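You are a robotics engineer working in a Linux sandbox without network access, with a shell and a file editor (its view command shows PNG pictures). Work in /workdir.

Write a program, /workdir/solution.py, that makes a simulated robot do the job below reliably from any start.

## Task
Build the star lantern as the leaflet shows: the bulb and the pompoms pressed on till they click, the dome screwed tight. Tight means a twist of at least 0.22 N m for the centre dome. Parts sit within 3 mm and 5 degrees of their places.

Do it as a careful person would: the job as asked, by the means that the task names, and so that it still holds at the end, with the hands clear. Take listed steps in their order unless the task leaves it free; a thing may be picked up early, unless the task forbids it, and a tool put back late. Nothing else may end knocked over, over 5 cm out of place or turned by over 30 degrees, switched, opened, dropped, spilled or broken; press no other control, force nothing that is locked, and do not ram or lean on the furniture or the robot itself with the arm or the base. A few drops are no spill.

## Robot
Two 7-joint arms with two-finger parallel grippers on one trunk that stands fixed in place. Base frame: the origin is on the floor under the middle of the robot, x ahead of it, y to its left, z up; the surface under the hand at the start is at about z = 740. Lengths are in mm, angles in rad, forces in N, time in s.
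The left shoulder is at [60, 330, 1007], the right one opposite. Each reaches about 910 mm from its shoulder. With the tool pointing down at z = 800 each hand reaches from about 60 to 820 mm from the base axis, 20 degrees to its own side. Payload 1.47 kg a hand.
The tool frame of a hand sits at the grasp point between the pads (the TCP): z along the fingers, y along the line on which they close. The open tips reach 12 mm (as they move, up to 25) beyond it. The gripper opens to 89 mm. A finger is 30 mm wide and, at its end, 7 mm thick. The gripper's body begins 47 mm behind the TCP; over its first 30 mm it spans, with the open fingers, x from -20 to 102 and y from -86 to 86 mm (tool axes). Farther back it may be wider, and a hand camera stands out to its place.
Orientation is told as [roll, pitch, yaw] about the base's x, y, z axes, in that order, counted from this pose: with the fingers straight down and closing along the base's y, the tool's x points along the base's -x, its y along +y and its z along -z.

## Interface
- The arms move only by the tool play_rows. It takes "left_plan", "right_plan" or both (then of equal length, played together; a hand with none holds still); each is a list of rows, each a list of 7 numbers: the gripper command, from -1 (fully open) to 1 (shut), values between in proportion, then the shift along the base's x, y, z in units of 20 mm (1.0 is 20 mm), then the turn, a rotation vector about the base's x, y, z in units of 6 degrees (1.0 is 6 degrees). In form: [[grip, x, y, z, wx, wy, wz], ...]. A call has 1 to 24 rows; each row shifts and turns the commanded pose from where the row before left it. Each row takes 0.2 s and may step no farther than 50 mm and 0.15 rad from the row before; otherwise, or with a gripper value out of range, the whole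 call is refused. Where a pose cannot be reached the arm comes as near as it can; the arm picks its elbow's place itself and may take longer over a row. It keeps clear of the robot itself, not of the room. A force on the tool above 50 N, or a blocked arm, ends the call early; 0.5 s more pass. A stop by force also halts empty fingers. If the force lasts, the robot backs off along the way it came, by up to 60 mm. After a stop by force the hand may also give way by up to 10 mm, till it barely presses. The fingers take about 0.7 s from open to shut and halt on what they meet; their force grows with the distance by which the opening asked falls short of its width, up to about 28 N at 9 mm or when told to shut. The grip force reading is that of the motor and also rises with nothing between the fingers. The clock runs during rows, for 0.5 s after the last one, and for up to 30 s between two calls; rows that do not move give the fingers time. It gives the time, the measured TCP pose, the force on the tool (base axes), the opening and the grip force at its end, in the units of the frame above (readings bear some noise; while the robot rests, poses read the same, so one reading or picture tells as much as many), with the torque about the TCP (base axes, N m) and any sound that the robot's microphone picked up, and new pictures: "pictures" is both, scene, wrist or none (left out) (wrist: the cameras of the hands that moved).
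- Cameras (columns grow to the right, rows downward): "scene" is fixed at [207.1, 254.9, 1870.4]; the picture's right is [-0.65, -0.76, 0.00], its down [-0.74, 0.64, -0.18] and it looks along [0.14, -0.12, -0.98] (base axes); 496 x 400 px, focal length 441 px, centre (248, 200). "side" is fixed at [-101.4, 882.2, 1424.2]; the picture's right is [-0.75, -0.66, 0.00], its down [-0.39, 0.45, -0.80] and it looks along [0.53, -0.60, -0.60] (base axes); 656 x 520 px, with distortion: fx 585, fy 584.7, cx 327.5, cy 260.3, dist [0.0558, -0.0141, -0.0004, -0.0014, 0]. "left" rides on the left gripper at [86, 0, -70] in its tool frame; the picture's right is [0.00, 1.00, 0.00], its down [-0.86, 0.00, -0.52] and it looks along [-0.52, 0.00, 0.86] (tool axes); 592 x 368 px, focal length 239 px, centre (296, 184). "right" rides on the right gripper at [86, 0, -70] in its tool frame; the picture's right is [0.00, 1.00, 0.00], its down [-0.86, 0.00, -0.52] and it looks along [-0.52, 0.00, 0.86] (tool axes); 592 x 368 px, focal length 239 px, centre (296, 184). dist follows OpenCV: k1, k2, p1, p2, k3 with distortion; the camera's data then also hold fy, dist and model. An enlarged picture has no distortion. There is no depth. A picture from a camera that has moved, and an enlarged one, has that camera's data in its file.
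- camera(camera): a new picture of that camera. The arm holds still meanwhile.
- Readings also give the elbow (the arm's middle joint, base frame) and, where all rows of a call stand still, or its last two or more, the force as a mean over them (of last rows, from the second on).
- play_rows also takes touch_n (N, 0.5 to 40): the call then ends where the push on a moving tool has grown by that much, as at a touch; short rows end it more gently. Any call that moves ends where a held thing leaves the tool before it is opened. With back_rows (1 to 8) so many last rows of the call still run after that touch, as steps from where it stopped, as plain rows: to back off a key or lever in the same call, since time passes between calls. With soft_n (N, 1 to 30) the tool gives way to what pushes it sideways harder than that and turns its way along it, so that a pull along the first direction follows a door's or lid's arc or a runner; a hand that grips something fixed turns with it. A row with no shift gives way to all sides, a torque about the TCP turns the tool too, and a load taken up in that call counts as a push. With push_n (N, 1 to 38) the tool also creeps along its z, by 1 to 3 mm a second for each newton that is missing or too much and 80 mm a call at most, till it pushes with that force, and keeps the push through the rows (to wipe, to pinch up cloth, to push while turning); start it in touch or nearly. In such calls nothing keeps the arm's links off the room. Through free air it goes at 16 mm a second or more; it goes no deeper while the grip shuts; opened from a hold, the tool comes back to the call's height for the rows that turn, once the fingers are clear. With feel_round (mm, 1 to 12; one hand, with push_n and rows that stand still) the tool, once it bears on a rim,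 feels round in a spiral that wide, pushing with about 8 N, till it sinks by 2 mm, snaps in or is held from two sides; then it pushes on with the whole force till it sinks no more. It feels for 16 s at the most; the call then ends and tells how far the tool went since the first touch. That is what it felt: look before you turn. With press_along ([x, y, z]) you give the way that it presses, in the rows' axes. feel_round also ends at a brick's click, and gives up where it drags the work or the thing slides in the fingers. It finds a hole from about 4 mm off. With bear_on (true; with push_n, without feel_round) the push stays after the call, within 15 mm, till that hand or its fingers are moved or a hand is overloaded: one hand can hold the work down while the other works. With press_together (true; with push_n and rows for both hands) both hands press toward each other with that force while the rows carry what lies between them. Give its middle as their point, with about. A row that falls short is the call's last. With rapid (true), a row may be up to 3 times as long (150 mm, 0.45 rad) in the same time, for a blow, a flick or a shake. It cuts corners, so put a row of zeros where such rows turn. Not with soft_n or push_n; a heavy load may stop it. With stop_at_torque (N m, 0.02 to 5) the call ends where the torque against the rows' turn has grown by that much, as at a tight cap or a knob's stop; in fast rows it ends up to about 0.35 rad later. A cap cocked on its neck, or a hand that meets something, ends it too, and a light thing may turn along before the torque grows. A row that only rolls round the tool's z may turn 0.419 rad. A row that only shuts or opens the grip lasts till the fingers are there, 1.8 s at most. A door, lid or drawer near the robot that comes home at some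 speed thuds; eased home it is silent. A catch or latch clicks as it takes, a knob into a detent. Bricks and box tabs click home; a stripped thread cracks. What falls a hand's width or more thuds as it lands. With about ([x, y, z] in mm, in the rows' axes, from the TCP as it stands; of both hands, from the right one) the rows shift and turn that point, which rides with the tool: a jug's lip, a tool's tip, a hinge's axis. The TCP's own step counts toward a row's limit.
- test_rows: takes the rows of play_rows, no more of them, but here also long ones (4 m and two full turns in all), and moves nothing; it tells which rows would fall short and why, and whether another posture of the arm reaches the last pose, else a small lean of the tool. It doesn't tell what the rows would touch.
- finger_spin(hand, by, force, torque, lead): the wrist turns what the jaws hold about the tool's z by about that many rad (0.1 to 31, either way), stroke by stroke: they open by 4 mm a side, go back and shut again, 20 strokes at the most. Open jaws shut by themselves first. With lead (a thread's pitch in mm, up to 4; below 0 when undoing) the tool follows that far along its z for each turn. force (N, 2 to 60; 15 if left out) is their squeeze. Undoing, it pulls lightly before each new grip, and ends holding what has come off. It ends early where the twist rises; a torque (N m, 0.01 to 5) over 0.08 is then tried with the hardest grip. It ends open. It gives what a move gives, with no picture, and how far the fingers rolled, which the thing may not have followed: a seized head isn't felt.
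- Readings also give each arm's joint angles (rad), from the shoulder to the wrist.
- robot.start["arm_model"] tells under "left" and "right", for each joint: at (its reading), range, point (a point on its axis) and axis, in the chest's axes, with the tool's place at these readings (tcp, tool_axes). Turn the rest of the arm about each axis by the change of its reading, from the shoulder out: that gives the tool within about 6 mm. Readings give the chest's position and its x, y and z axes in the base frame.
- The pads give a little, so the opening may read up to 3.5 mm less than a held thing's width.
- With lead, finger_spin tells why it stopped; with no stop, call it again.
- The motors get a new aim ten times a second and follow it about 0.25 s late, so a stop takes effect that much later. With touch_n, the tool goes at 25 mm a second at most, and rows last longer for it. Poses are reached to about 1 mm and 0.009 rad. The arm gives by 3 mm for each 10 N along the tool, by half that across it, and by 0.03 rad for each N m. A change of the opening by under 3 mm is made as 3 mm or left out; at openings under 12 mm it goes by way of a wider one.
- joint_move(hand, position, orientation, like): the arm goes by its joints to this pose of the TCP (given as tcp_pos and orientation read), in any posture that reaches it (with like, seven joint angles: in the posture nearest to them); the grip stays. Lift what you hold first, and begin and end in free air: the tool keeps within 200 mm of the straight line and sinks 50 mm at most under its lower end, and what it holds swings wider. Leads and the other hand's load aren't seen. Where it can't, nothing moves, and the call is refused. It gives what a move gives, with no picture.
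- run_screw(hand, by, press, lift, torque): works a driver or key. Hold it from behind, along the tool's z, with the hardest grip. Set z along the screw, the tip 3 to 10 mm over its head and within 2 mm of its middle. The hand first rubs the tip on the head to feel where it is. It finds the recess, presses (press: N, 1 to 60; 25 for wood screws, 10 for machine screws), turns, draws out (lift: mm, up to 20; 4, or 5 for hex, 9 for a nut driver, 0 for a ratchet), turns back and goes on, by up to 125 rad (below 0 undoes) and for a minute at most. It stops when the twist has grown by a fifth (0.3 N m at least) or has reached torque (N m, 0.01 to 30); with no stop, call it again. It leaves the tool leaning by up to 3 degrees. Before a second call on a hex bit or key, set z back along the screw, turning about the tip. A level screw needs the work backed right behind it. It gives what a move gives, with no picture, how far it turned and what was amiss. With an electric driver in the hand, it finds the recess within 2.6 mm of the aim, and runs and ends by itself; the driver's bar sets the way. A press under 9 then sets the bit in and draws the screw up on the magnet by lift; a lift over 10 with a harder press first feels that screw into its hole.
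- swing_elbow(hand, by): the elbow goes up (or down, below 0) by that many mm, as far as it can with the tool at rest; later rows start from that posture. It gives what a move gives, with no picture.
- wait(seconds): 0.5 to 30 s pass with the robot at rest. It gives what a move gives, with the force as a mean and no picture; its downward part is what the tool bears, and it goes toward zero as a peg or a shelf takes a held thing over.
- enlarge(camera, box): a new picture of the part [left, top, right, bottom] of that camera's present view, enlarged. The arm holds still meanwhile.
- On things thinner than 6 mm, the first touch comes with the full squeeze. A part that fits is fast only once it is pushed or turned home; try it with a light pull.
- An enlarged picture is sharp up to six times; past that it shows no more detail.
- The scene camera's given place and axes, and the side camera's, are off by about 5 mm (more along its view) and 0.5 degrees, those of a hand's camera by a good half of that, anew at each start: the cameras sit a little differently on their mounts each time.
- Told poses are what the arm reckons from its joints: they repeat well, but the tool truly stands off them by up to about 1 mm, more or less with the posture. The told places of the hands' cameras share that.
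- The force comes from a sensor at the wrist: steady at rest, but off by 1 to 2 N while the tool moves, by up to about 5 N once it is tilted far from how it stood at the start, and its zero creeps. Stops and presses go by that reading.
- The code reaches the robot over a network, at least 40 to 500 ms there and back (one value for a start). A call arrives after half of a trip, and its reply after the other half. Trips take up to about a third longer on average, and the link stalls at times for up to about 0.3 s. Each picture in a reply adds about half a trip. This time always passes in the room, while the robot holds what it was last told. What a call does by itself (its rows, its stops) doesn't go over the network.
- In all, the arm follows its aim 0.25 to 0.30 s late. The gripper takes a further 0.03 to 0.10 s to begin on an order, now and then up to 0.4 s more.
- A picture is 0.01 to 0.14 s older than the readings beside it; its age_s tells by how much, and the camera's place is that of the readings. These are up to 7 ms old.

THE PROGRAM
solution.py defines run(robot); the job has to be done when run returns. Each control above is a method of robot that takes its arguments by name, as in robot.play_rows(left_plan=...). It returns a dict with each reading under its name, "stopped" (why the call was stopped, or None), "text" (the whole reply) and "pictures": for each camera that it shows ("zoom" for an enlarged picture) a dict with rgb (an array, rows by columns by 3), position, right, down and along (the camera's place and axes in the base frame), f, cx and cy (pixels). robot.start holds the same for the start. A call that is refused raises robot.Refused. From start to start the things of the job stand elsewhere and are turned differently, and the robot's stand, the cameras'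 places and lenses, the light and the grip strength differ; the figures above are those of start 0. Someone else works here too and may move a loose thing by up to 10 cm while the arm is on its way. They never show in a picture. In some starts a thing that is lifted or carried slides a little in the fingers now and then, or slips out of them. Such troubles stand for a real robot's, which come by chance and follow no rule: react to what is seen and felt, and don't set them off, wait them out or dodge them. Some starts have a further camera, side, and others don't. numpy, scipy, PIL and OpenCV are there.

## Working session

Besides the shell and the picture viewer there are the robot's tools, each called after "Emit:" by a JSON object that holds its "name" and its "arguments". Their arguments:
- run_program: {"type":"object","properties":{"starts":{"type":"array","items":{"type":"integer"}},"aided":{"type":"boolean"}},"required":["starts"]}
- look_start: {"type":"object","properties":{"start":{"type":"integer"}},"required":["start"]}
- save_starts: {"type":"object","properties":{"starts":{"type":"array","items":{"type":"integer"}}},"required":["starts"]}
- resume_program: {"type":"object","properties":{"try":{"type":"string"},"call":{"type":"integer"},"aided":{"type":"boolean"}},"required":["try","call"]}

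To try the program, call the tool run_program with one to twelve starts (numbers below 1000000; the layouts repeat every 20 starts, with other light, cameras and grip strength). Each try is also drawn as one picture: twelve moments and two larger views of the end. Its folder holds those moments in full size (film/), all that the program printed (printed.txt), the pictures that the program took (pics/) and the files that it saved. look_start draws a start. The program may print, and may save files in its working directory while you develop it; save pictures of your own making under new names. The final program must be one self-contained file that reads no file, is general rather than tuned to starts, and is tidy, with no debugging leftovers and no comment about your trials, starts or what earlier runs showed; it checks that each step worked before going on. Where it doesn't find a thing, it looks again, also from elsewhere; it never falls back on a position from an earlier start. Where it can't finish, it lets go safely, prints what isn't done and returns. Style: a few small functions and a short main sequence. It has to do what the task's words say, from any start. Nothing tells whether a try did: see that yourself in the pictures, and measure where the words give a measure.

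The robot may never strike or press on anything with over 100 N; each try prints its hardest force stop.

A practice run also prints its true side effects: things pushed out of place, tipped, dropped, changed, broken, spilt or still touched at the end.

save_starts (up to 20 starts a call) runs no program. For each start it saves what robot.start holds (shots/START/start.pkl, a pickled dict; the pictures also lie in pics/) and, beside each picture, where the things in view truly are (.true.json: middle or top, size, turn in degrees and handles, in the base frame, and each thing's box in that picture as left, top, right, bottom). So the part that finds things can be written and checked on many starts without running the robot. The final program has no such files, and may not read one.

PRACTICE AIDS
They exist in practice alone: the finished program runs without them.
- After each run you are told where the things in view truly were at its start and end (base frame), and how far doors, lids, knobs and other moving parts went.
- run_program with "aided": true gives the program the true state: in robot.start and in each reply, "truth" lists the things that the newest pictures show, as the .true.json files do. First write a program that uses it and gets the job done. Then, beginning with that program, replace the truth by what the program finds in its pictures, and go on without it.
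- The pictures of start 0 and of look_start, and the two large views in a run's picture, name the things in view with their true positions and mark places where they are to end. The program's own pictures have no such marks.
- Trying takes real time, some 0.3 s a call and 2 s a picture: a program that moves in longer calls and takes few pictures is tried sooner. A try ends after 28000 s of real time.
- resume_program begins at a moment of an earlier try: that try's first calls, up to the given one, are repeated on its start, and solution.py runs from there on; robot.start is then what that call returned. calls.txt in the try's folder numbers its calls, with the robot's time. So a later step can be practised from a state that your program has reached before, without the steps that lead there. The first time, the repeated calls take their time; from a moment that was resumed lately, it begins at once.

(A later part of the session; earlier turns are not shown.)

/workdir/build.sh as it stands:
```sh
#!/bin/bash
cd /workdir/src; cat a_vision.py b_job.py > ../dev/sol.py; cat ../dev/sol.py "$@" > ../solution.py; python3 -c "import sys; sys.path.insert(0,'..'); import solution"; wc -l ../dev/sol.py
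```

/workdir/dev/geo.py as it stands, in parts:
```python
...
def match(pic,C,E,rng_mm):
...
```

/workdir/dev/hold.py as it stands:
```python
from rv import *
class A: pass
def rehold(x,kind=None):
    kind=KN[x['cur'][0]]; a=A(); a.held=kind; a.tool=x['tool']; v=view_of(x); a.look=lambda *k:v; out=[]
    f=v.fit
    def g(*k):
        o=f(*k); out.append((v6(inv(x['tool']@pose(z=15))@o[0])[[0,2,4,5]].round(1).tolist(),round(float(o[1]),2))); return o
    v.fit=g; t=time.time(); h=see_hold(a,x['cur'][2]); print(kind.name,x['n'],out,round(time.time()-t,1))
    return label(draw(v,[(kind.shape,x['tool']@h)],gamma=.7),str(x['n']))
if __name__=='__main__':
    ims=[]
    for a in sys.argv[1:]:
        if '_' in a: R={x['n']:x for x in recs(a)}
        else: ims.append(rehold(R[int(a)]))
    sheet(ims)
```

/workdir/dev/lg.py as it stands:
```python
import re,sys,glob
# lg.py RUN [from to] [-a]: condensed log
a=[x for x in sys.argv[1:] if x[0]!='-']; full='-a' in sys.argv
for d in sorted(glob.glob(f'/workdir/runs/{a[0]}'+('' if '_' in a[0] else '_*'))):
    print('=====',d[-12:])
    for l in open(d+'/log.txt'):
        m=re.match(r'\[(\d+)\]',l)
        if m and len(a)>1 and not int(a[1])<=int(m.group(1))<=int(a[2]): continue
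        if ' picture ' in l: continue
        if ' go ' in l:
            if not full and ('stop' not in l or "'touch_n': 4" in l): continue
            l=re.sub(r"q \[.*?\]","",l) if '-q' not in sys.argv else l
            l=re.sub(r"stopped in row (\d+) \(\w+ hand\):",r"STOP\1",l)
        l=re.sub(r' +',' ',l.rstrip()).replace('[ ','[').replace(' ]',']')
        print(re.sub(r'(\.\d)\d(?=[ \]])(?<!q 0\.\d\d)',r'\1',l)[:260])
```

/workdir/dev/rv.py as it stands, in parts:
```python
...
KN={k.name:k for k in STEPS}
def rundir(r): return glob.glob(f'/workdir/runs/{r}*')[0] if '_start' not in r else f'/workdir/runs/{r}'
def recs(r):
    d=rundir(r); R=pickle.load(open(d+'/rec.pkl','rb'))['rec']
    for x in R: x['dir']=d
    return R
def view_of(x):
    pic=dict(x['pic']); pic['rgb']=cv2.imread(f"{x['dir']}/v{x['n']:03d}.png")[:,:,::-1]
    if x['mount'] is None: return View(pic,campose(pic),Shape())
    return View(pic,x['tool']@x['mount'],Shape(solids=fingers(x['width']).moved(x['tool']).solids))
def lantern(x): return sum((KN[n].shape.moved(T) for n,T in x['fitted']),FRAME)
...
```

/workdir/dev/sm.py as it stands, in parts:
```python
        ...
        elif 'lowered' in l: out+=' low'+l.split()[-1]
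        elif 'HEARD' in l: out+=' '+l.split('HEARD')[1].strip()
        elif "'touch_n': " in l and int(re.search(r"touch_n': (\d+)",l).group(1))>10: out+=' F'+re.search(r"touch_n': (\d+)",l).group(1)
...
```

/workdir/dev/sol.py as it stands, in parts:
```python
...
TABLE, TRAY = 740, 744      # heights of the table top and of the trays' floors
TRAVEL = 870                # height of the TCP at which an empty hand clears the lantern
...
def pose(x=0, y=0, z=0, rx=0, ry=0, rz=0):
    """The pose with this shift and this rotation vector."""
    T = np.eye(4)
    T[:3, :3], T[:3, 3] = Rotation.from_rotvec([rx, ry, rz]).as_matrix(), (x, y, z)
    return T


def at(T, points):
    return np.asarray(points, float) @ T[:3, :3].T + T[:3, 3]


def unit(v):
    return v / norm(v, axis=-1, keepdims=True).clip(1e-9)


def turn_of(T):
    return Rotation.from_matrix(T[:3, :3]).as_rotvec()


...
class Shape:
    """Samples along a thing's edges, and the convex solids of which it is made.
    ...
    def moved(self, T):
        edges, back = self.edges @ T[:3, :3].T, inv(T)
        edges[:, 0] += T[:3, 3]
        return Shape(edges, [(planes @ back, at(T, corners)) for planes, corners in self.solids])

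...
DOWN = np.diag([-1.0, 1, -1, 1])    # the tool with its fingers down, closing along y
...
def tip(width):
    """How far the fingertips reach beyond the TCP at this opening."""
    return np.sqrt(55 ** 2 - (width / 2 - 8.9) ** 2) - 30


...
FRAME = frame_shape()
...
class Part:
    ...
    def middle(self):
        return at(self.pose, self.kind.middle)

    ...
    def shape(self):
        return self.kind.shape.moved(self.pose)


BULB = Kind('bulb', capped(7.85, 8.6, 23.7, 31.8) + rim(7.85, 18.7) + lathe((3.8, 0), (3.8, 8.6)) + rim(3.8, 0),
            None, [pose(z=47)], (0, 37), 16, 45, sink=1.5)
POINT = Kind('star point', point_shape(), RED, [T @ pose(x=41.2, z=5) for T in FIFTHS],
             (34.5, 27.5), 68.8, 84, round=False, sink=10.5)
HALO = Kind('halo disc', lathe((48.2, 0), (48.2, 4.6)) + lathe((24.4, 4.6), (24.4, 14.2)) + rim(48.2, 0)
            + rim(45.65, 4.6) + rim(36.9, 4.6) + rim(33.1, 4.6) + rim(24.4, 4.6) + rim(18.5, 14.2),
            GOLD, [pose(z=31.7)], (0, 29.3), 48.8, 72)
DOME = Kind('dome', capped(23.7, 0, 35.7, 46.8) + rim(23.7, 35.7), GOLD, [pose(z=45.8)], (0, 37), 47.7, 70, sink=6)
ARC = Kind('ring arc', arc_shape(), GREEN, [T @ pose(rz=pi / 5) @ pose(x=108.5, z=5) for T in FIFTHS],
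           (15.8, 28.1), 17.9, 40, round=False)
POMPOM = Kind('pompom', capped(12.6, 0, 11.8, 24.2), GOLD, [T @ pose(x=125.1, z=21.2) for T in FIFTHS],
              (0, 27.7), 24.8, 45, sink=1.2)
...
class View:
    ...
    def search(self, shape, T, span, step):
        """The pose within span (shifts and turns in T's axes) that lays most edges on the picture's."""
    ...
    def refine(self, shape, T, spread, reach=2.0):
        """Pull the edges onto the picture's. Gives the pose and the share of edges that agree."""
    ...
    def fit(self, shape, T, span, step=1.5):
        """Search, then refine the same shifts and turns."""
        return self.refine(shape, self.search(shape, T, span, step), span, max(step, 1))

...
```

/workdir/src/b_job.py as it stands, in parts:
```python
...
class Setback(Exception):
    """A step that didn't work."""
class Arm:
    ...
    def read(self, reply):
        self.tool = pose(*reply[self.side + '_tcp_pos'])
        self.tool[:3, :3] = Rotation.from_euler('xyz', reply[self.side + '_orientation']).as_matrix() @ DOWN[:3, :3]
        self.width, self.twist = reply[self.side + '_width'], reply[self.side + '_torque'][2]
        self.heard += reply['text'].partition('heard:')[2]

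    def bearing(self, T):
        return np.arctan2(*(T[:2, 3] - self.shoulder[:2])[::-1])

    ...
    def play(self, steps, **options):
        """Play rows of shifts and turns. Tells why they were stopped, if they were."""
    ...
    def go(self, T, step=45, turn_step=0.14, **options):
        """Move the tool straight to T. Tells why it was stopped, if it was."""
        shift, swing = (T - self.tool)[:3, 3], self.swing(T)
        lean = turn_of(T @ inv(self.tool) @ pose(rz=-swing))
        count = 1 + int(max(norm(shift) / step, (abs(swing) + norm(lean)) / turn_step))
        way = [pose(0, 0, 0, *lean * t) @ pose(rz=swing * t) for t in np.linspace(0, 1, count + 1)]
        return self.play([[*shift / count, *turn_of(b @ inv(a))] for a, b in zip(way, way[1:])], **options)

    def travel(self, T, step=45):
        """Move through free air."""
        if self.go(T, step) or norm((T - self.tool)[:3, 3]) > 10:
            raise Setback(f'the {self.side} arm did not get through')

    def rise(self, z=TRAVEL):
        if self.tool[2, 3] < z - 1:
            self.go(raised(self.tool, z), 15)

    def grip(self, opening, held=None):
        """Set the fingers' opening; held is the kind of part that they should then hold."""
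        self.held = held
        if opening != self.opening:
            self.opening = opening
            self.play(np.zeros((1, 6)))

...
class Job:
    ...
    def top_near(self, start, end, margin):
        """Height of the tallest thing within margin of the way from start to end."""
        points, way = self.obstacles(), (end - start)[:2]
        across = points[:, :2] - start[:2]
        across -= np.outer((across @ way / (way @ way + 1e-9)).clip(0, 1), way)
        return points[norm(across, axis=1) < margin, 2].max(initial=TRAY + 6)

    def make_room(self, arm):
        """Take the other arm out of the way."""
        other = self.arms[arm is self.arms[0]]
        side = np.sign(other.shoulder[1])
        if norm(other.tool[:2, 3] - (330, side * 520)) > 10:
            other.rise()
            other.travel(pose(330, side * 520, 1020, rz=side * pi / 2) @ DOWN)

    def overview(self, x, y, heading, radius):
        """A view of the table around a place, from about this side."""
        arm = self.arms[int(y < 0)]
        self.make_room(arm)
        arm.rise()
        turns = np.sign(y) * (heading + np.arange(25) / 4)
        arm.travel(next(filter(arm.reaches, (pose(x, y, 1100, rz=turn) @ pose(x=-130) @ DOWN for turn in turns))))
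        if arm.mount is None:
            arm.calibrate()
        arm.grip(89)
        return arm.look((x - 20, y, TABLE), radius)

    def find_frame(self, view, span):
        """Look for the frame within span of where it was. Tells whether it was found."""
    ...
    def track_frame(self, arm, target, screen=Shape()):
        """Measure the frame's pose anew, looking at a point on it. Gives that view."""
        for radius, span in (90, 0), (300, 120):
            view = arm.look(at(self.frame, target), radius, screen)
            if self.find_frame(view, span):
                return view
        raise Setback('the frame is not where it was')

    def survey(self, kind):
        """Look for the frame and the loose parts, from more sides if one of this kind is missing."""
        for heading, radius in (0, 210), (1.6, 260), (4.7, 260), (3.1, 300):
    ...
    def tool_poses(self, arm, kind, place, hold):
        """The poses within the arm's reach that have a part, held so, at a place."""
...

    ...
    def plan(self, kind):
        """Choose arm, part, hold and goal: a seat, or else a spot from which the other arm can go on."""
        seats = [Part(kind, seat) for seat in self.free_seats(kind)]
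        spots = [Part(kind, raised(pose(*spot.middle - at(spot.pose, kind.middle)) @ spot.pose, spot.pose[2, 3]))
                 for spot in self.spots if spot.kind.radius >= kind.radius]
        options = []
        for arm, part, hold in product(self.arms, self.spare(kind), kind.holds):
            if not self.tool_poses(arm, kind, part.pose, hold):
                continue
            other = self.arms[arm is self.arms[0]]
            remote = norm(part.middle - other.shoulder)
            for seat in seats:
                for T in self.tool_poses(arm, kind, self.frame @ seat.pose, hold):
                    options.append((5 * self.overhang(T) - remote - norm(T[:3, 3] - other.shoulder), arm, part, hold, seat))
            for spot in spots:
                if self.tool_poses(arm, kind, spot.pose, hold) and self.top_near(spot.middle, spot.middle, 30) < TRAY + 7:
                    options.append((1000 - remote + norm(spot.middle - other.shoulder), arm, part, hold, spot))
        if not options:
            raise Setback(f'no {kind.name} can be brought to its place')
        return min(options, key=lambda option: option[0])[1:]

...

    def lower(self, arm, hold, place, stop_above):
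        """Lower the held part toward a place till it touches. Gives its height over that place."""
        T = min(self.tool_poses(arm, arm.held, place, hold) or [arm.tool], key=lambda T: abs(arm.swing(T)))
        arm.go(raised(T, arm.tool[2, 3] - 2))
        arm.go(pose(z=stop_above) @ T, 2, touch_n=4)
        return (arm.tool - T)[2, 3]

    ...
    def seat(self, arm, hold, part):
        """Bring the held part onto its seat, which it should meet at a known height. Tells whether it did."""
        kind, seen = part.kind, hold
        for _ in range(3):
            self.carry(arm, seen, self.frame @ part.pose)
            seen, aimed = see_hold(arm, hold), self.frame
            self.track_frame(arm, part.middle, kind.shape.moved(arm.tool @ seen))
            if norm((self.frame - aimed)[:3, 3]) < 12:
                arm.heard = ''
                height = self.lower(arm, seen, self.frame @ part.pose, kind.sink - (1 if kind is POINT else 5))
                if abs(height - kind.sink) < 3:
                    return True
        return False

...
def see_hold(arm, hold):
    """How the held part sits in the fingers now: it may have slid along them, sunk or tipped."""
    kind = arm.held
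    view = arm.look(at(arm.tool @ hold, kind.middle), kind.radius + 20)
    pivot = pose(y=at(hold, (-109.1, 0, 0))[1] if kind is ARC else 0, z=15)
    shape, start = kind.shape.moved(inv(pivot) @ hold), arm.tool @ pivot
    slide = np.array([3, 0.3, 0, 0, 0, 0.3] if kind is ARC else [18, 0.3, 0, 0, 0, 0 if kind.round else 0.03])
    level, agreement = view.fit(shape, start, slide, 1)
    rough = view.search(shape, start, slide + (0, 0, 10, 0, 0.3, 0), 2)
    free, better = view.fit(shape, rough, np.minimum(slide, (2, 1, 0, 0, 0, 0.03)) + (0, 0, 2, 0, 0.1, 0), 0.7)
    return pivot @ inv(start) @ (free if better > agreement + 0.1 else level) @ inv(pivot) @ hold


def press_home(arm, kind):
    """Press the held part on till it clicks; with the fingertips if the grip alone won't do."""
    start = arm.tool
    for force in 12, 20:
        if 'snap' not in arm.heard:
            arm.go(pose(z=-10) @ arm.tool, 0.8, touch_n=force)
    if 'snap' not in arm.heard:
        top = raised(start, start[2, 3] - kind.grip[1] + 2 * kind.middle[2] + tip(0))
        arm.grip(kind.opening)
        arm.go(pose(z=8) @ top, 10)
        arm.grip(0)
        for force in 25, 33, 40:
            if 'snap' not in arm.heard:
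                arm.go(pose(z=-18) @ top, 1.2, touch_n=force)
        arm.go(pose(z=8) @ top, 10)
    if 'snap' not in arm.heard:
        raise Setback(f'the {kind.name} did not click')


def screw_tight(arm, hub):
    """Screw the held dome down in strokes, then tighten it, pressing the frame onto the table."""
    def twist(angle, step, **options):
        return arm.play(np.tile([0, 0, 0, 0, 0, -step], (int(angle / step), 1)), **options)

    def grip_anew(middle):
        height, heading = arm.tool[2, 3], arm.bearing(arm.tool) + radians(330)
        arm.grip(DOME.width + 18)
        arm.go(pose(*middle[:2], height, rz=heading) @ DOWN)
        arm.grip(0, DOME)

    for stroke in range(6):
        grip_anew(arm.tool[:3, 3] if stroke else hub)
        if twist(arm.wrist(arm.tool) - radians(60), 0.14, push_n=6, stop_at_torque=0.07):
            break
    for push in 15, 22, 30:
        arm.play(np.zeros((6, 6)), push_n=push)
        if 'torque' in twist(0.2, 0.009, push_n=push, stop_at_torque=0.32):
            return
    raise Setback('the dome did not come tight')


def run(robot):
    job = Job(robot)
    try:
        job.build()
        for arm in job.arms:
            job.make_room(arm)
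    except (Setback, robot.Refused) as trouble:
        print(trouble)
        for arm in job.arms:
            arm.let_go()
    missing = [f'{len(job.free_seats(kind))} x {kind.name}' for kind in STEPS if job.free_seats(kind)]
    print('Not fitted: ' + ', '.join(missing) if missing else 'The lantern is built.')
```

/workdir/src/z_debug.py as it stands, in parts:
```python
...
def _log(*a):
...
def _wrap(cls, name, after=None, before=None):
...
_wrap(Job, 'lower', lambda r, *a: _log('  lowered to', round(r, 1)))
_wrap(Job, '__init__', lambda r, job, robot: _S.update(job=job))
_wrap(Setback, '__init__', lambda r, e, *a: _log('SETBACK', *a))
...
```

View /workdir/tmp/m.png

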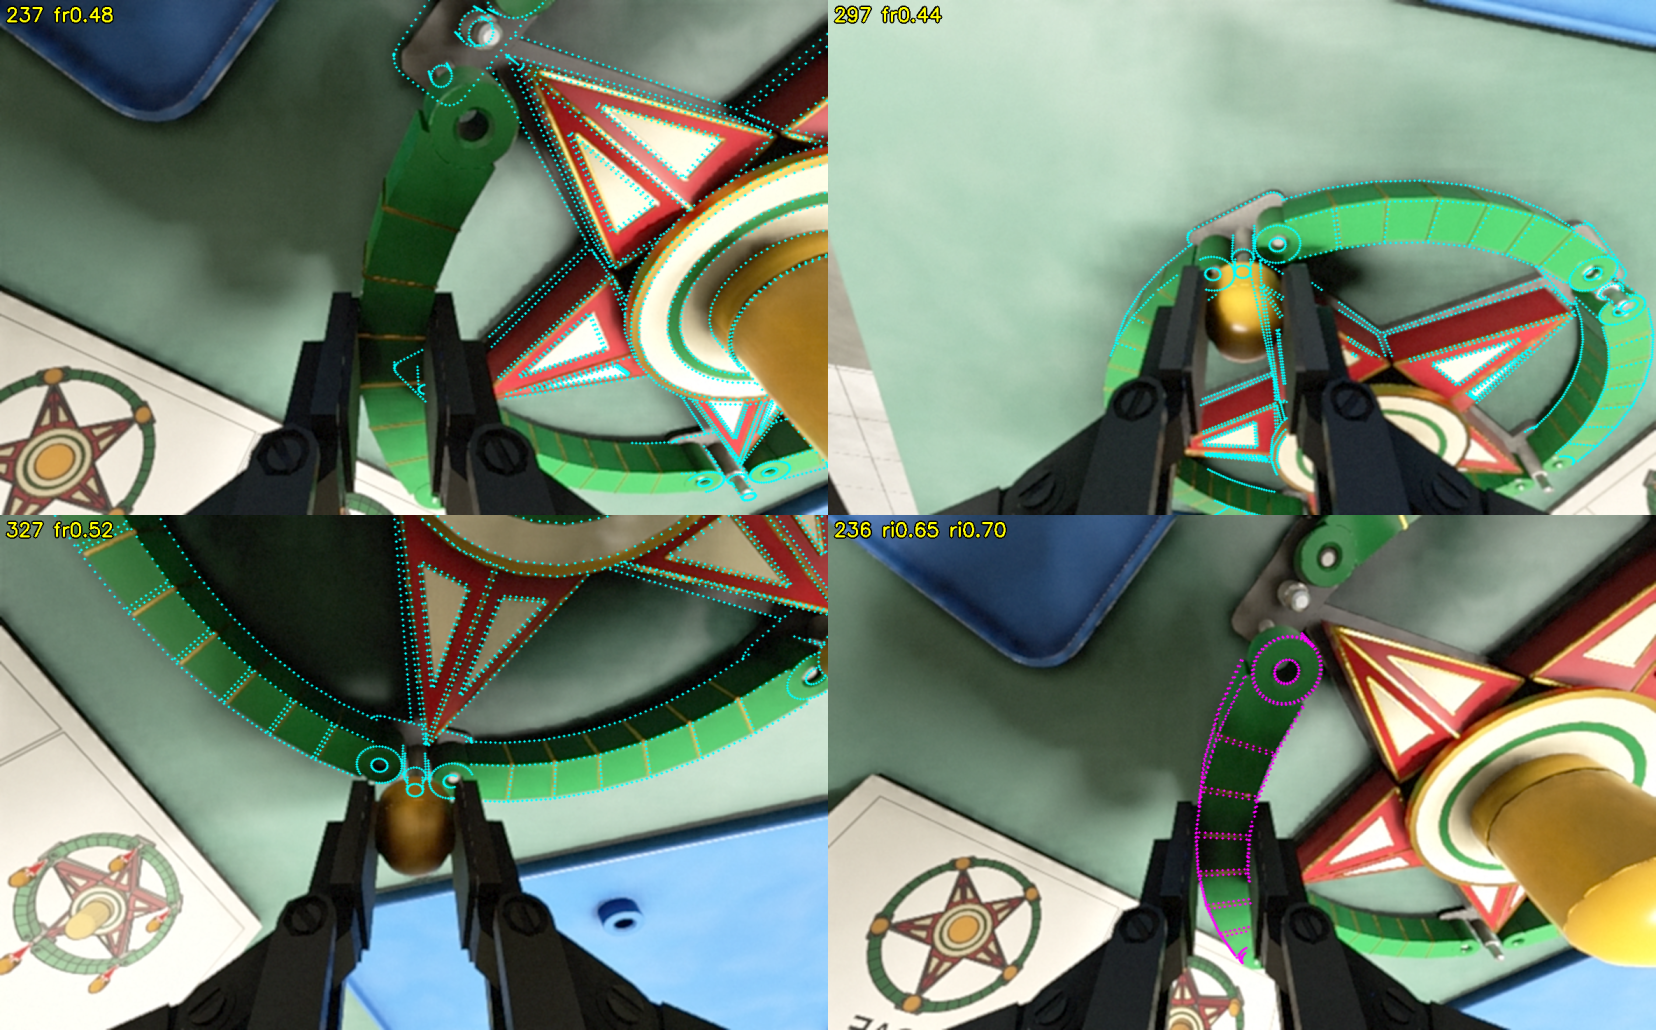

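```bash
cd /workdir/dev; cat > t8.py <<'E'
from rv import *
import re
def attempts(r):
    R=recs(r); log=open(rundir(r)+'/log.txt').read().split('\n'); go={}; low={}
    for l in log:
        m=re.match(r'\[(\d+)\]',l)
        if not m: continue
        if ' go ' in l: go[int(m.group(1))]=np.array([float(x) for x in re.search(r'at \[(.*?)\]',l).group(1).split()])
        if 'lowered' in l: low[int(m.group(1))]=float(l.split()[-1])
    for a,b in zip(R,R[1:]):
        if a['by']=='see_hold' and b['by']=='track_frame' and b['n']<400:
            n=min(k for k in low if k>b['n']); yield a,b,go[n],low[n]
def tight(x): return sum((KN[n].shape.moved(T) if KN[n] not in (POINT,HALO) else Shape(solids=KN[n].shape.moved(T).solids) for n,T in x['fitted']),FRAME)
if __name__=='__main__':
  for r in sys.argv[1:]:
    for a,b,tcp,low in attempts(r):
        kind=KN[a['cur'][0]]
        if kind not in (ARC,POMPOM,BULB): continue
        seat=b['cur'][3]; tgt=at(seat,kind.middle); F=b['fits'][0][2]; Rt=b['tool'][:3,:3]
        P0,P1=a['fits'][0][2],a['fits'][1][2]
        va,vb=view_of(a),view_of(b)
        for v in va,vb: v.screen+=kind.shape.moved(P1)
        X,q1=vb.refine(lantern(b),F,(2,2,1.5,.008,.008,.01),1.2)
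        Y,q2=vb.refine(tight(b),X,(1,1,.7,.003,.003,.005),1.5)
        Z,q3=va.refine(tight(b),X,(1,1,.7,.003,.003,.005),1.5)
        f=lambda P,G:((at(P,kind.middle*(1,1,0))+tcp-a['tool'][:3,3]-at(G@seat,kind.middle*(1,1,0)))@Rt)[:2].round(1)
        print(r[-2:],b['n'],kind.name[:4],'MISS' if low>4 else 'hit ',f(P0,F),'free',f(P1,F),'6dof',f(P1,X),f'tight {q2:.2f}',f(P1,Y),f'close {q3:.2f}',f(P1,Z))
E
python3 t8.py 016_start8 016_start1 016_start12
```

```text
t8 25 bulb hit  [-0.3 -0.1] free [-0.3 -0.1] 6dof [-0.2 -0.2] tight 0.69 [-0.2 -0.2] close 0.75 [-0.2 -0.4]
t8 174 ring hit  [1.2 0.2] free [-0.5 -0.1] 6dof [-0.1 -0.8] tight 0.73 [-0.5 -1. ] close 0.68 [-0.5 -0.8]
t8 190 ring hit  [0.7 0.4] free [0.7 0.6] 6dof [ 1.2 -0. ] tight 0.67 [1.3 0.1] close 0.63 [0.8 0.3]
t8 206 ring hit  [ 0.  -1.2] free [-0.2 -1.1] 6dof [ 0.2 -1.5] tight 0.65 [-0.1 -1.4] close 0.57 [ 0.  -1.5]
t8 222 ring hit  [ 2.3 -0.4] free [-0.2  0.2] 6dof [0.4 1.3] tight 0.66 [0.4 1.2] close 0.61 [0.2 0.8]
t8 237 ring MISS [ 0.4 -0.4] free [-0.9 -0.5] 6dof [ 0.4 -2.1] tight 0.56 [ 0.5 -2.5] close 0.49 [-0.1 -3. ]
t8 243 ring MISS [-0.9  0.1] free [-2.1  0. ] 6dof [-1.1 -1.4] tight 0.57 [-1. -1.] close 0.51 [-1.1 -1.1]
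t8 249 ring hit  [-0.1  0.6] free [-1.1  0.5] 6dof [-0.2 -0.9] tight 0.57 [-0.2 -1.1] close 0.49 [-0.4 -1.1]
t8 264 pomp hit  [0.  0.5] free [1.3 0.5] 6dof [1.2 0.6] tight 0.61 [1.2 0.5] close 0.69 [1.8 0.3]
t8 281 pomp hit  [ 0.2 -0.3] free [-0.6 -0.3] 6dof [-0.5 -0.4] tight 0.63 [-0.6 -0.4] close 0.67 [-0.4 -0.1]
t8 297 pomp hit  [ 0.1 -0.2] free [-0.2 -0.2] 6dof [ 0.6 -0.8] tight 0.52 [ 0.4 -0.9] close 0.69 [ 0.7 -1. ]
t8 327 pomp MISS [-2.3 -0.8] free [-3.3 -0.8] 6dof [-2.5 -1.7] tight 0.64 [-2.5 -1.7] close 0.78 [-2.2 -1.4]
t8 333 pomp hit  [ 3.4 -0.1] free [ 2.5 -0.2] 6dof [ 2.7 -0.2] tight 0.65 [ 2.8 -0.1] close 0.71 [ 2.6 -0.1]
t8 363 pomp MISS [-0.4  0.1] free [-1.4  0. ] 6dof [-1.  -0.2] tight 0.66 [-0.5 -0.4] close 0.78 [-0.5 -0.2]
t8 369 pomp hit  [-0.2  0.2] free [-1.2  0.2] 6dof [-0.8 -0. ] tight 0.66 [-0.3 -0.2] close 0.78 [-0.1  0. ]
t1 25 bulb hit  [-0.4 -0.2] free [-0.4 -0.2] 6dof [-0.5 -0.3] tight 0.74 [-0.5 -0.3] close 0.77 [-0.7 -0.5]
t1 174 ring hit  [ 0.9 -0.2] free [ 0.2 -0. ] 6dof [ 0.6 -0.4] tight 0.77 [ 0.9 -0.3] close 0.73 [ 1.  -0.6]
t1 190 ring hit  [-0.4  0.1] free [-0.7 -0.1] 6dof [-0.  -0.8] tight 0.77 [ 0.2 -0.9] close 0.72 [ 0.4 -0.6]
t1 206 ring MISS [0.  0.4] free [-0.5  0.3] 6dof [-0.5  0.2] tight 0.75 [-0.8  0.2] close 0.71 [-0.7  0.1]
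t1 212 ring hit  [-0.4 -0. ] free [-0.8 -0.1] 6dof [-0.7 -0.2] tight 0.73 [-1.1 -0.2] close 0.67 [-1.2 -0.5]
t1 228 ring hit  [ 0.2 -0.7] free [-0.6 -0.6] 6dof [-0.3 -1.5] tight 0.64 [-0.3 -1.1] close 0.59 [-0.2 -1. ]
t1 244 ring hit  [0.  0.6] free [-0.1  0.7] 6dof [ 0.6 -0.2] tight 0.62 [ 0.7 -0.2] close 0.56 [ 0.8 -0.5]
t1 258 pomp hit  [-0.3 -0.4] free [-0.  -0.4] 6dof [-0.1 -0.4] tight 0.65 [ 0.2 -0.4] close 0.73 [ 0.5 -0.2]
t1 275 pomp hit  [0.3 0.1] free [1.  0.1] 6dof [0.6 0.7] tight 0.67 [0.4 0.5] close 0.70 [1.  0.3]
t1 292 pomp hit  [ 0.1 -0.7] free [ 0.6 -0.7] 6dof [ 0.6 -0.7] tight 0.62 [ 0.7 -0.7] close 0.68 [ 0.9 -0.9]
t1 323 pomp hit  [ 0.  -0.2] free [ 0.  -0.2] 6dof [ 0.  -0.3] tight 0.72 [ 0.  -0.5] close 0.85 [ 0.5 -0.5]
12 25 bulb hit  [ 0.9 -0. ] free [ 1. -0.] 6dof [1.2 0.2] tight 0.73 [1.2 0.2] close 0.78 [ 1.  -0.1]
12 172 ring hit  [ 0.4 -0.7] free [ 0.2 -0.6] 6dof [ 0.  -0.5] tight 0.79 [ 0.5 -0.6] close 0.76 [ 0.3 -0.5]
12 187 ring hit  [-0.2 -0. ] free [-0. -0.] 6dof [ 0.  -0.1] tight 0.77 [-0.3 -0. ] close 0.69 [-0.2  0. ]
12 202 ring hit  [-0.2  0.1] free [-0.2  0.2] 6dof [-0.3  0.3] tight 0.65 [-0.5  0.4] close 0.65 [-0.5  0.5]
12 217 ring hit  [-0.   0.6] free [-0.   0.6] 6dof [0.  0.4] tight 0.76 [0.2 0.4] close 0.69 [0.2 0.4]
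12 231 ring MISS [ 0.5 -0.2] free [ 0.4 -0.2] 6dof [0.6 0.2] tight 0.66 [ 0.6 -0. ] close 0.60 [0.3 0.3]
12 237 ring hit  [ 0.3 -0.1] free [ 0.3 -0.1] 6dof [0.5 0.3] tight 0.67 [0.4 0.1] close 0.60 [-0.1  0.2]
12 252 pomp hit  [-0.4  0.1] free [1.2 0. ] 6dof [1.1 0.2] tight 0.61 [1.3 0.5] close 0.68 [1.3 0.4]
12 268 pomp hit  [-0.1  0.2] free [0.5 0.2] 6dof [0.4 0.4] tight 0.69 [0.4 0.1] close 0.77 [0.7 0.2]
12 283 pomp hit  [ 0.6 -0.6] free [ 0.9 -0.6] 6dof [ 0.6 -0.6] tight 0.69 [ 0.8 -0.5] close 0.78 [ 1.1 -0.5]
12 297 pomp hit  [0.4 0.1] free [1.8 0.1] 6dof [2.2 0.2] tight 0.57 [ 1.9 -0. ] close 0.77 [2.1 0.2]
12 312 pomp hit  [-0.4 -0.3] free [-0.  -0.3] 6dof [-0.6  0.6] tight 0.67 [-0.6  0.8] close 0.79 [-0.4  1.1]
```

```bash
cd /workdir
cat > solution.py <<'E'
def run(robot):
    def show(o): print(o['time_s'], o['left_tcp_pos'], o['left_orientation'], o['left_force'], o['left_torque'], o['stopped'], '|', o['text'][:400].split('time_s')[0])
    show(robot.start)
    show(robot.play_rows(left_plan=[[1, 0, 0, 0, 0, 0, 0]] * 3, push_n=8, feel_round=3))
    show(robot.play_rows(left_plan=[[1, 0, 0, 0, 0, 0, 0]] * 3))
E
```

```text
(no output)
```

Emit:
{"name": "resume_program", "arguments": {"try": "016_start8", "call": 239, "aided": true}}

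```text
start 8: the program ran to its end; ended at 545 s after 2 calls; force stops 0; side effects: parol arc is still touched; picture: runs/017_start8/film.png
truly, at the start (base frame, mm): lantern frame middle [566.0, 117.0, 768.0], turned -98.0 degrees; star point middle [420.0, 517.0, 757.0], turned -1.0 degrees; ring arc middle [404.0, -158.0, 752.0], turned 2.0 degrees; star point middle [430.0, 430.0, 757.0], turned 3.0 degrees; ring arc middle [460.0, -156.0, 752.0], turned 2.0 degrees; star point middle [441.0, 344.0, 757.0], turned 7.0 degrees; ring arc middle [516.0, -155.0, 752.0], turned 2.0 degrees; star point middle [519.0, 532.0, 757.0], turned 11.0 degrees; ring arc middle [572.0, -153.0, 752.0], turned 2.0 degrees; star point middle [529.0, 446.0, 757.0], turned 15.0 degrees; ring arc middle [628.0, -151.0, 752.0], turned 2.0 degrees; halo disc middle [621.0, 510.0, 751.0], turned -83.0 degrees; pompom middle [405.0, -286.0, 756.0], turned -88.0 degrees; pompom middle [463.0, -284.0, 756.0], turned -88.0 degrees; pompom middle [521.0, -283.0, 756.0], turned -88.0 degrees; pompom middle [579.0, -281.0, 756.0], turned -88.0 degrees
truly, at the end (base frame, mm): lantern frame middle [568.0, 114.0, 768.0], turned -98.0 degrees; star point middle [635.0, 104.0, 758.0], turned -8.0 degrees; ring arc middle [644.0, 33.0, 753.0], turned -44.0 degrees; star point middle [573.0, 41.0, 758.0], turned -80.0 degrees; ring arc middle [664.0, 170.0, 753.0], turned 28.0 degrees; star point middle [494.0, 79.0, 758.0], turned -152.0 degrees; ring arc middle [540.0, 230.0, 753.0], turned 100.0 degrees; star point middle [594.0, 183.0, 758.0], turned 64.0 degrees; ring arc middle [445.0, 132.0, 753.0], turned 172.0 degrees; star point middle [506.0, 167.0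, 758.0], turned 136.0 degrees; ring arc middle [509.0, 10.0, 753.0], turned -116.0 degrees; halo disc middle [561.0, 115.0, 778.0], turned -76.0 degrees; pompom middle [405.0, -286.0, 756.0], turned -88.0 degrees; pompom middle [463.0, -284.0, 756.0], turned -88.0 degrees; pompom middle [521.0, -283.0, 756.0], turned -88.0 degrees; pompom middle [579.0, -281.0, 756.0], turned -88.0 degrees
538.7 [650.3, 27.0, 787.5] [0.0, 0.003, 0.799] [-0.5, -0.1, 0.8] [0.03, -0.01, 0.0] stopped in row 16 (left hand): the force on the tool changed by as much as was asked; the commanded pose now lies on the row's line, as far along as the tool got | 
543.9 [648.6, 28.2, 773.4] [0.002, 0.0, 0.8] [0.0, -0.1, 0.4] [0.05, -0.01, -0.02] stopped in row 3 (left hand): it sank and bears again, or is held from two sides; the commanded pose is now the measured one | 
545.3 [648.6, 28.2, 773.4] [0.002, 0.0, 0.8] [-0.1, -0.1, 0.0] [0.05, -0.02, 0.0] None |
```

```bash
cd /workdir
python3 - <<'E'
s=open('src/b_job.py').read()
def rep(a,b):
    global s
    assert s.count(a)==1,a
    s=s.replace(a,b)
rep("self.width, self.twist = reply[self.side + '_width'], reply[self.side + '_torque'][2]","self.width, self.joints = reply[self.side + '_width'], reply[self.side + '_joint angles']")
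rep('''    def rise(self, z=TRAVEL):''','''    def inward(self):
        """The horizontal direction toward the shoulder. A push from below bends the arm the other way."""
        return unit((self.shoulder - self.tool[:3, 3]) * (1, 1, 0))

    def park(self):
        """Go to the side of the table, with the elbow in its usual place."""
        side = np.sign(self.shoulder[1])
        self.rise()
        self.travel(pose(330, side * 520, 1020, rz=self.bearing(pose(330, side * 520)) + pi) @ DOWN)
        if abs(self.joints[0]) > 1.5:
            self.read(self.robot.joint_move(
                hand=self.side, position=self.tool[:3, 3].tolist(), like=[0, -0.4, 0, 2.2, 0, 1, 0],
                orientation=Rotation.from_matrix((self.tool @ DOWN)[:3, :3]).as_euler('xyz').tolist()))

    def rise(self, z=TRAVEL):''')
rep('''        """Take the other arm out of the way."""
        other = self.arms[arm is self.arms[0]]
        side = np.sign(other.shoulder[1])
        if norm(other.tool[:2, 3] - (330, side * 520)) > 10:
            other.rise()
            other.travel(pose(330, side * 520, 1020, rz=side * pi / 2) @ DOWN)
''','''        """Take the other arm out of the way, and get this one ready to travel."""
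        for each in self.arms:
            if abs(each.joints[0]) > 1.9 or each is not arm and norm(abs(each.tool[:2, 3]) - (330, 520)) > 10:
                each.park()
        arm.rise()
''')
rep('''        self.make_room(arm)
        arm.rise()
        turns''','''        self.make_room(arm)
        turns''')
rep('''        self.make_room(arm)
        arm.rise()
        arm.opening''','''        self.make_room(arm)
        arm.opening''')
rep('''            if self.find_frame(view, span):
                return view
''','''            if self.find_frame(view, span):
                exact, _ = view.refine(self.lantern(), self.frame, (2, 2, 1.5, 0.008, 0.008, 0.01), 1.2)
                level = pose(rz=turn_of(exact @ inv(self.frame))[2]) @ self.frame
                self.frame = pose(*(at(exact, target) - at(level, target))[:2]) @ level
                return view
''')
rep('''                if self.tool_poses(arm, kind, spot.pose, hold) and self.top_near(spot.middle, spot.middle, 30) < TRAY + 7:
''','''                places = spot.pose, self.frame @ seats[0].pose
                if (self.tool_poses(arm, kind, spot.pose, hold) and self.top_near(spot.middle, spot.middle, 30) < TRAY + 7
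                        and any(all(self.tool_poses(other, kind, place, h) for place in places) for h in kind.holds)):
''')
rep('''        arm.go(pose(z=stop_above) @ T, 2, touch_n=4)
        return''','''        if arm.go(pose(z=stop_above) @ T, 2, touch_n=4) and feel and (arm.tool - T)[2, 3] > arm.held.sink + 2:
            arm.play(np.zeros((3, 6)), push_n=8, feel_round=3)
        return''')
rep("def lower(self, arm, hold, place, stop_above):","def lower(self, arm, hold, place, stop_above, feel=False):")
rep('''                height = self.lower(arm, seen, self.frame @ part.pose, kind.sink - (1 if kind is POINT else 5))
''','''                drop = kind is POINT
                height = self.lower(arm, seen, self.frame @ part.pose, kind.sink - (1 if drop else 5), not drop)
''')
rep('''    level, agreement = view.fit(shape, start, slide, 1)
    rough = view.search(shape, start, slide + (0, 0, 10, 0, 0.3, 0), 2)
    free, better = view.fit(shape, rough, np.minimum(slide, (2, 1, 0, 0, 0, 0.03)) + (0, 0, 2, 0, 0.1, 0), 0.7)
''','''    level, agreement = view.fit(shape, start, slide + (0, 0, 1, 0, 0, 0), 1)
    rough = view.search(shape, start, slide + (0, 0, 10, 0, 0.3, 0), 1.5 + kind.radius / 50)
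    free, better = view.fit(shape, rough, np.minimum(slide, (2, 1, 0, 0, 0, 0.03)) + (0, 0, 2, 0, 0.1, 0), 1)
''')
rep("better > agreement + 0.1","better > agreement + 0.08")
i=s.index("def press_home"); j=s.index("def screw_tight")
s=s[:i]+'''def press_home(arm, kind):
    """Press the held part on till it clicks; with the fingertips if the grip alone won't do."""
    def press(T, forces):
        for force in forces:
            if 'snap' not in arm.heard:
                arm.go(pose(*8 * arm.inward() - (0, 0, 23)) @ T, 1.1, touch_n=force)

    grasp = arm.tool
    press(grasp, (14, 24))
    if 'snap' not in arm.heard:
        top = pose(z=2 * kind.middle[2] - kind.grip[1] + tip(0)) @ grasp
        arm.grip(kind.opening)
        arm.go(pose(z=8) @ top, 10)
        arm.grip(0)
        press(top, (28, 35, 40))
        arm.go(pose(z=8) @ top, 10)
    if 'snap' not in arm.heard:
        raise Setback(f'the {kind.name} did not click')


'''+s[j:]
rep('''        arm.grip(DOME.width + 18)
''','''        arm.grip(DOME.width + 18)
        arm.play(np.zeros((3, 6)))
''')
rep('''        arm.play(np.zeros((6, 6)), push_n=push)
''','''        arm.play(np.tile([*arm.inward() * push / 40, 0, 0, 0], (6, 1)), push_n=push)
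''')
rep('''            job.make_room(arm)
''','''            arm.park()
''')
open('src/b_job.py','w').write(s)
s=open('src/z_debug.py').read()
s=s.replace("_wrap(Job, '__init__'","_wrap(Arm, 'park', lambda r, arm: _log('  parked', arm.side, arm.joints))\n_wrap(Job, '__init__'")
open('src/z_debug.py','w').write(s)
E
sed -i "s/        elif 'HEARD' in l/        elif 'feel_round' in l: out+=' FEEL'\n        elif 'HEARD' in l/" dev/sm.py
./build.sh z_debug.py; cd dev; python3 plan.py | head -20;  python3 hold.py 015_start0 285 326 50 195 015_start7 181 207
```

```text
850 ../dev/sol.py
0 [492. 225.   1.] lllll l lllll lrll!30r 
1 [603. 157.   0.] lllll l lrlrl rrlR>l!30R>l 
2 [505. 234.   1.] lllll l lllll lrlrl!30 
3 [477. 229.  -3.] lllll l lllll lrllr 
4 [478. 190.  -8.] lllll l llllr rlrll 
5 [515. 168.   1.] lllll l llrll rlrrl!30 
6 [464. 195.   1.] lllll l llllr rlrll!30 
7 [412. 231.  -1.] lllll l lllll llrlr 
8 [558. 118.  -8.] lllll l rlrll rrrR>lR>l 
9 [457. 235.   1.] lllll l lllll llrl!30r 
10 [527. 151.  -8.] lllll l lrlrl rrrR>lR>l 
11 [443. 231.   5.] lllll l lllll lrll!32r 
12 [454. 276.  -6.] lllll l lllll lll!33ll 
13 [557. 164.   2.] lllll l lrlrl rrlrR>l!31 
14 [439. 162.  -6.] lllll l lllrl rlrrl 
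15 [562. 139.   3.] lllll l rllrl rrrlR>l!31 
16 [506. 178.   6.] lllll l llrll rlrrl!32 
17 [503. 209.   0.] lllll l llrll rlrrl!30 
18 [465. 150.   4.] lllll l llrlr rrlrl 
19 [555. 186.  -6.] lllll l llrll rlrlR>l 
ring arc 285 [([2.8, 1.5, -0.0, 3.4], 0.53), ([0.1, 4.2, -2.8, -3.6], 0.73)] 2.7
ring arc 326 [([0.4, -0.1, -0.0, -3.3], 0.73), ([-1.2, 1.8, -1.2, -4.0], 0.72)] 2.6
bulb 50 [([-0.1, 1.0, 0.0, 0.0], 0.83), ([0.7, 0.0, -0.2, -0.0], 0.83)] 0.1
halo disc 195 [([1.6, 0.7, -0.0, -0.0], 0.85), ([1.5, 1.0, -0.5, 0.0], 0.88)] 0.2
ring arc 181 [([0.0, -1.9, -0.0, 4.0], 0.66), ([0.1, -1.9, -0.1, 4.0], 0.66)] 2.4
ring arc 207 [([-1.9, 0.7, -0.0, 2.1], 0.67), ([-2.3, 1.1, -0.6, 2.1], 0.68)] 2.7
```

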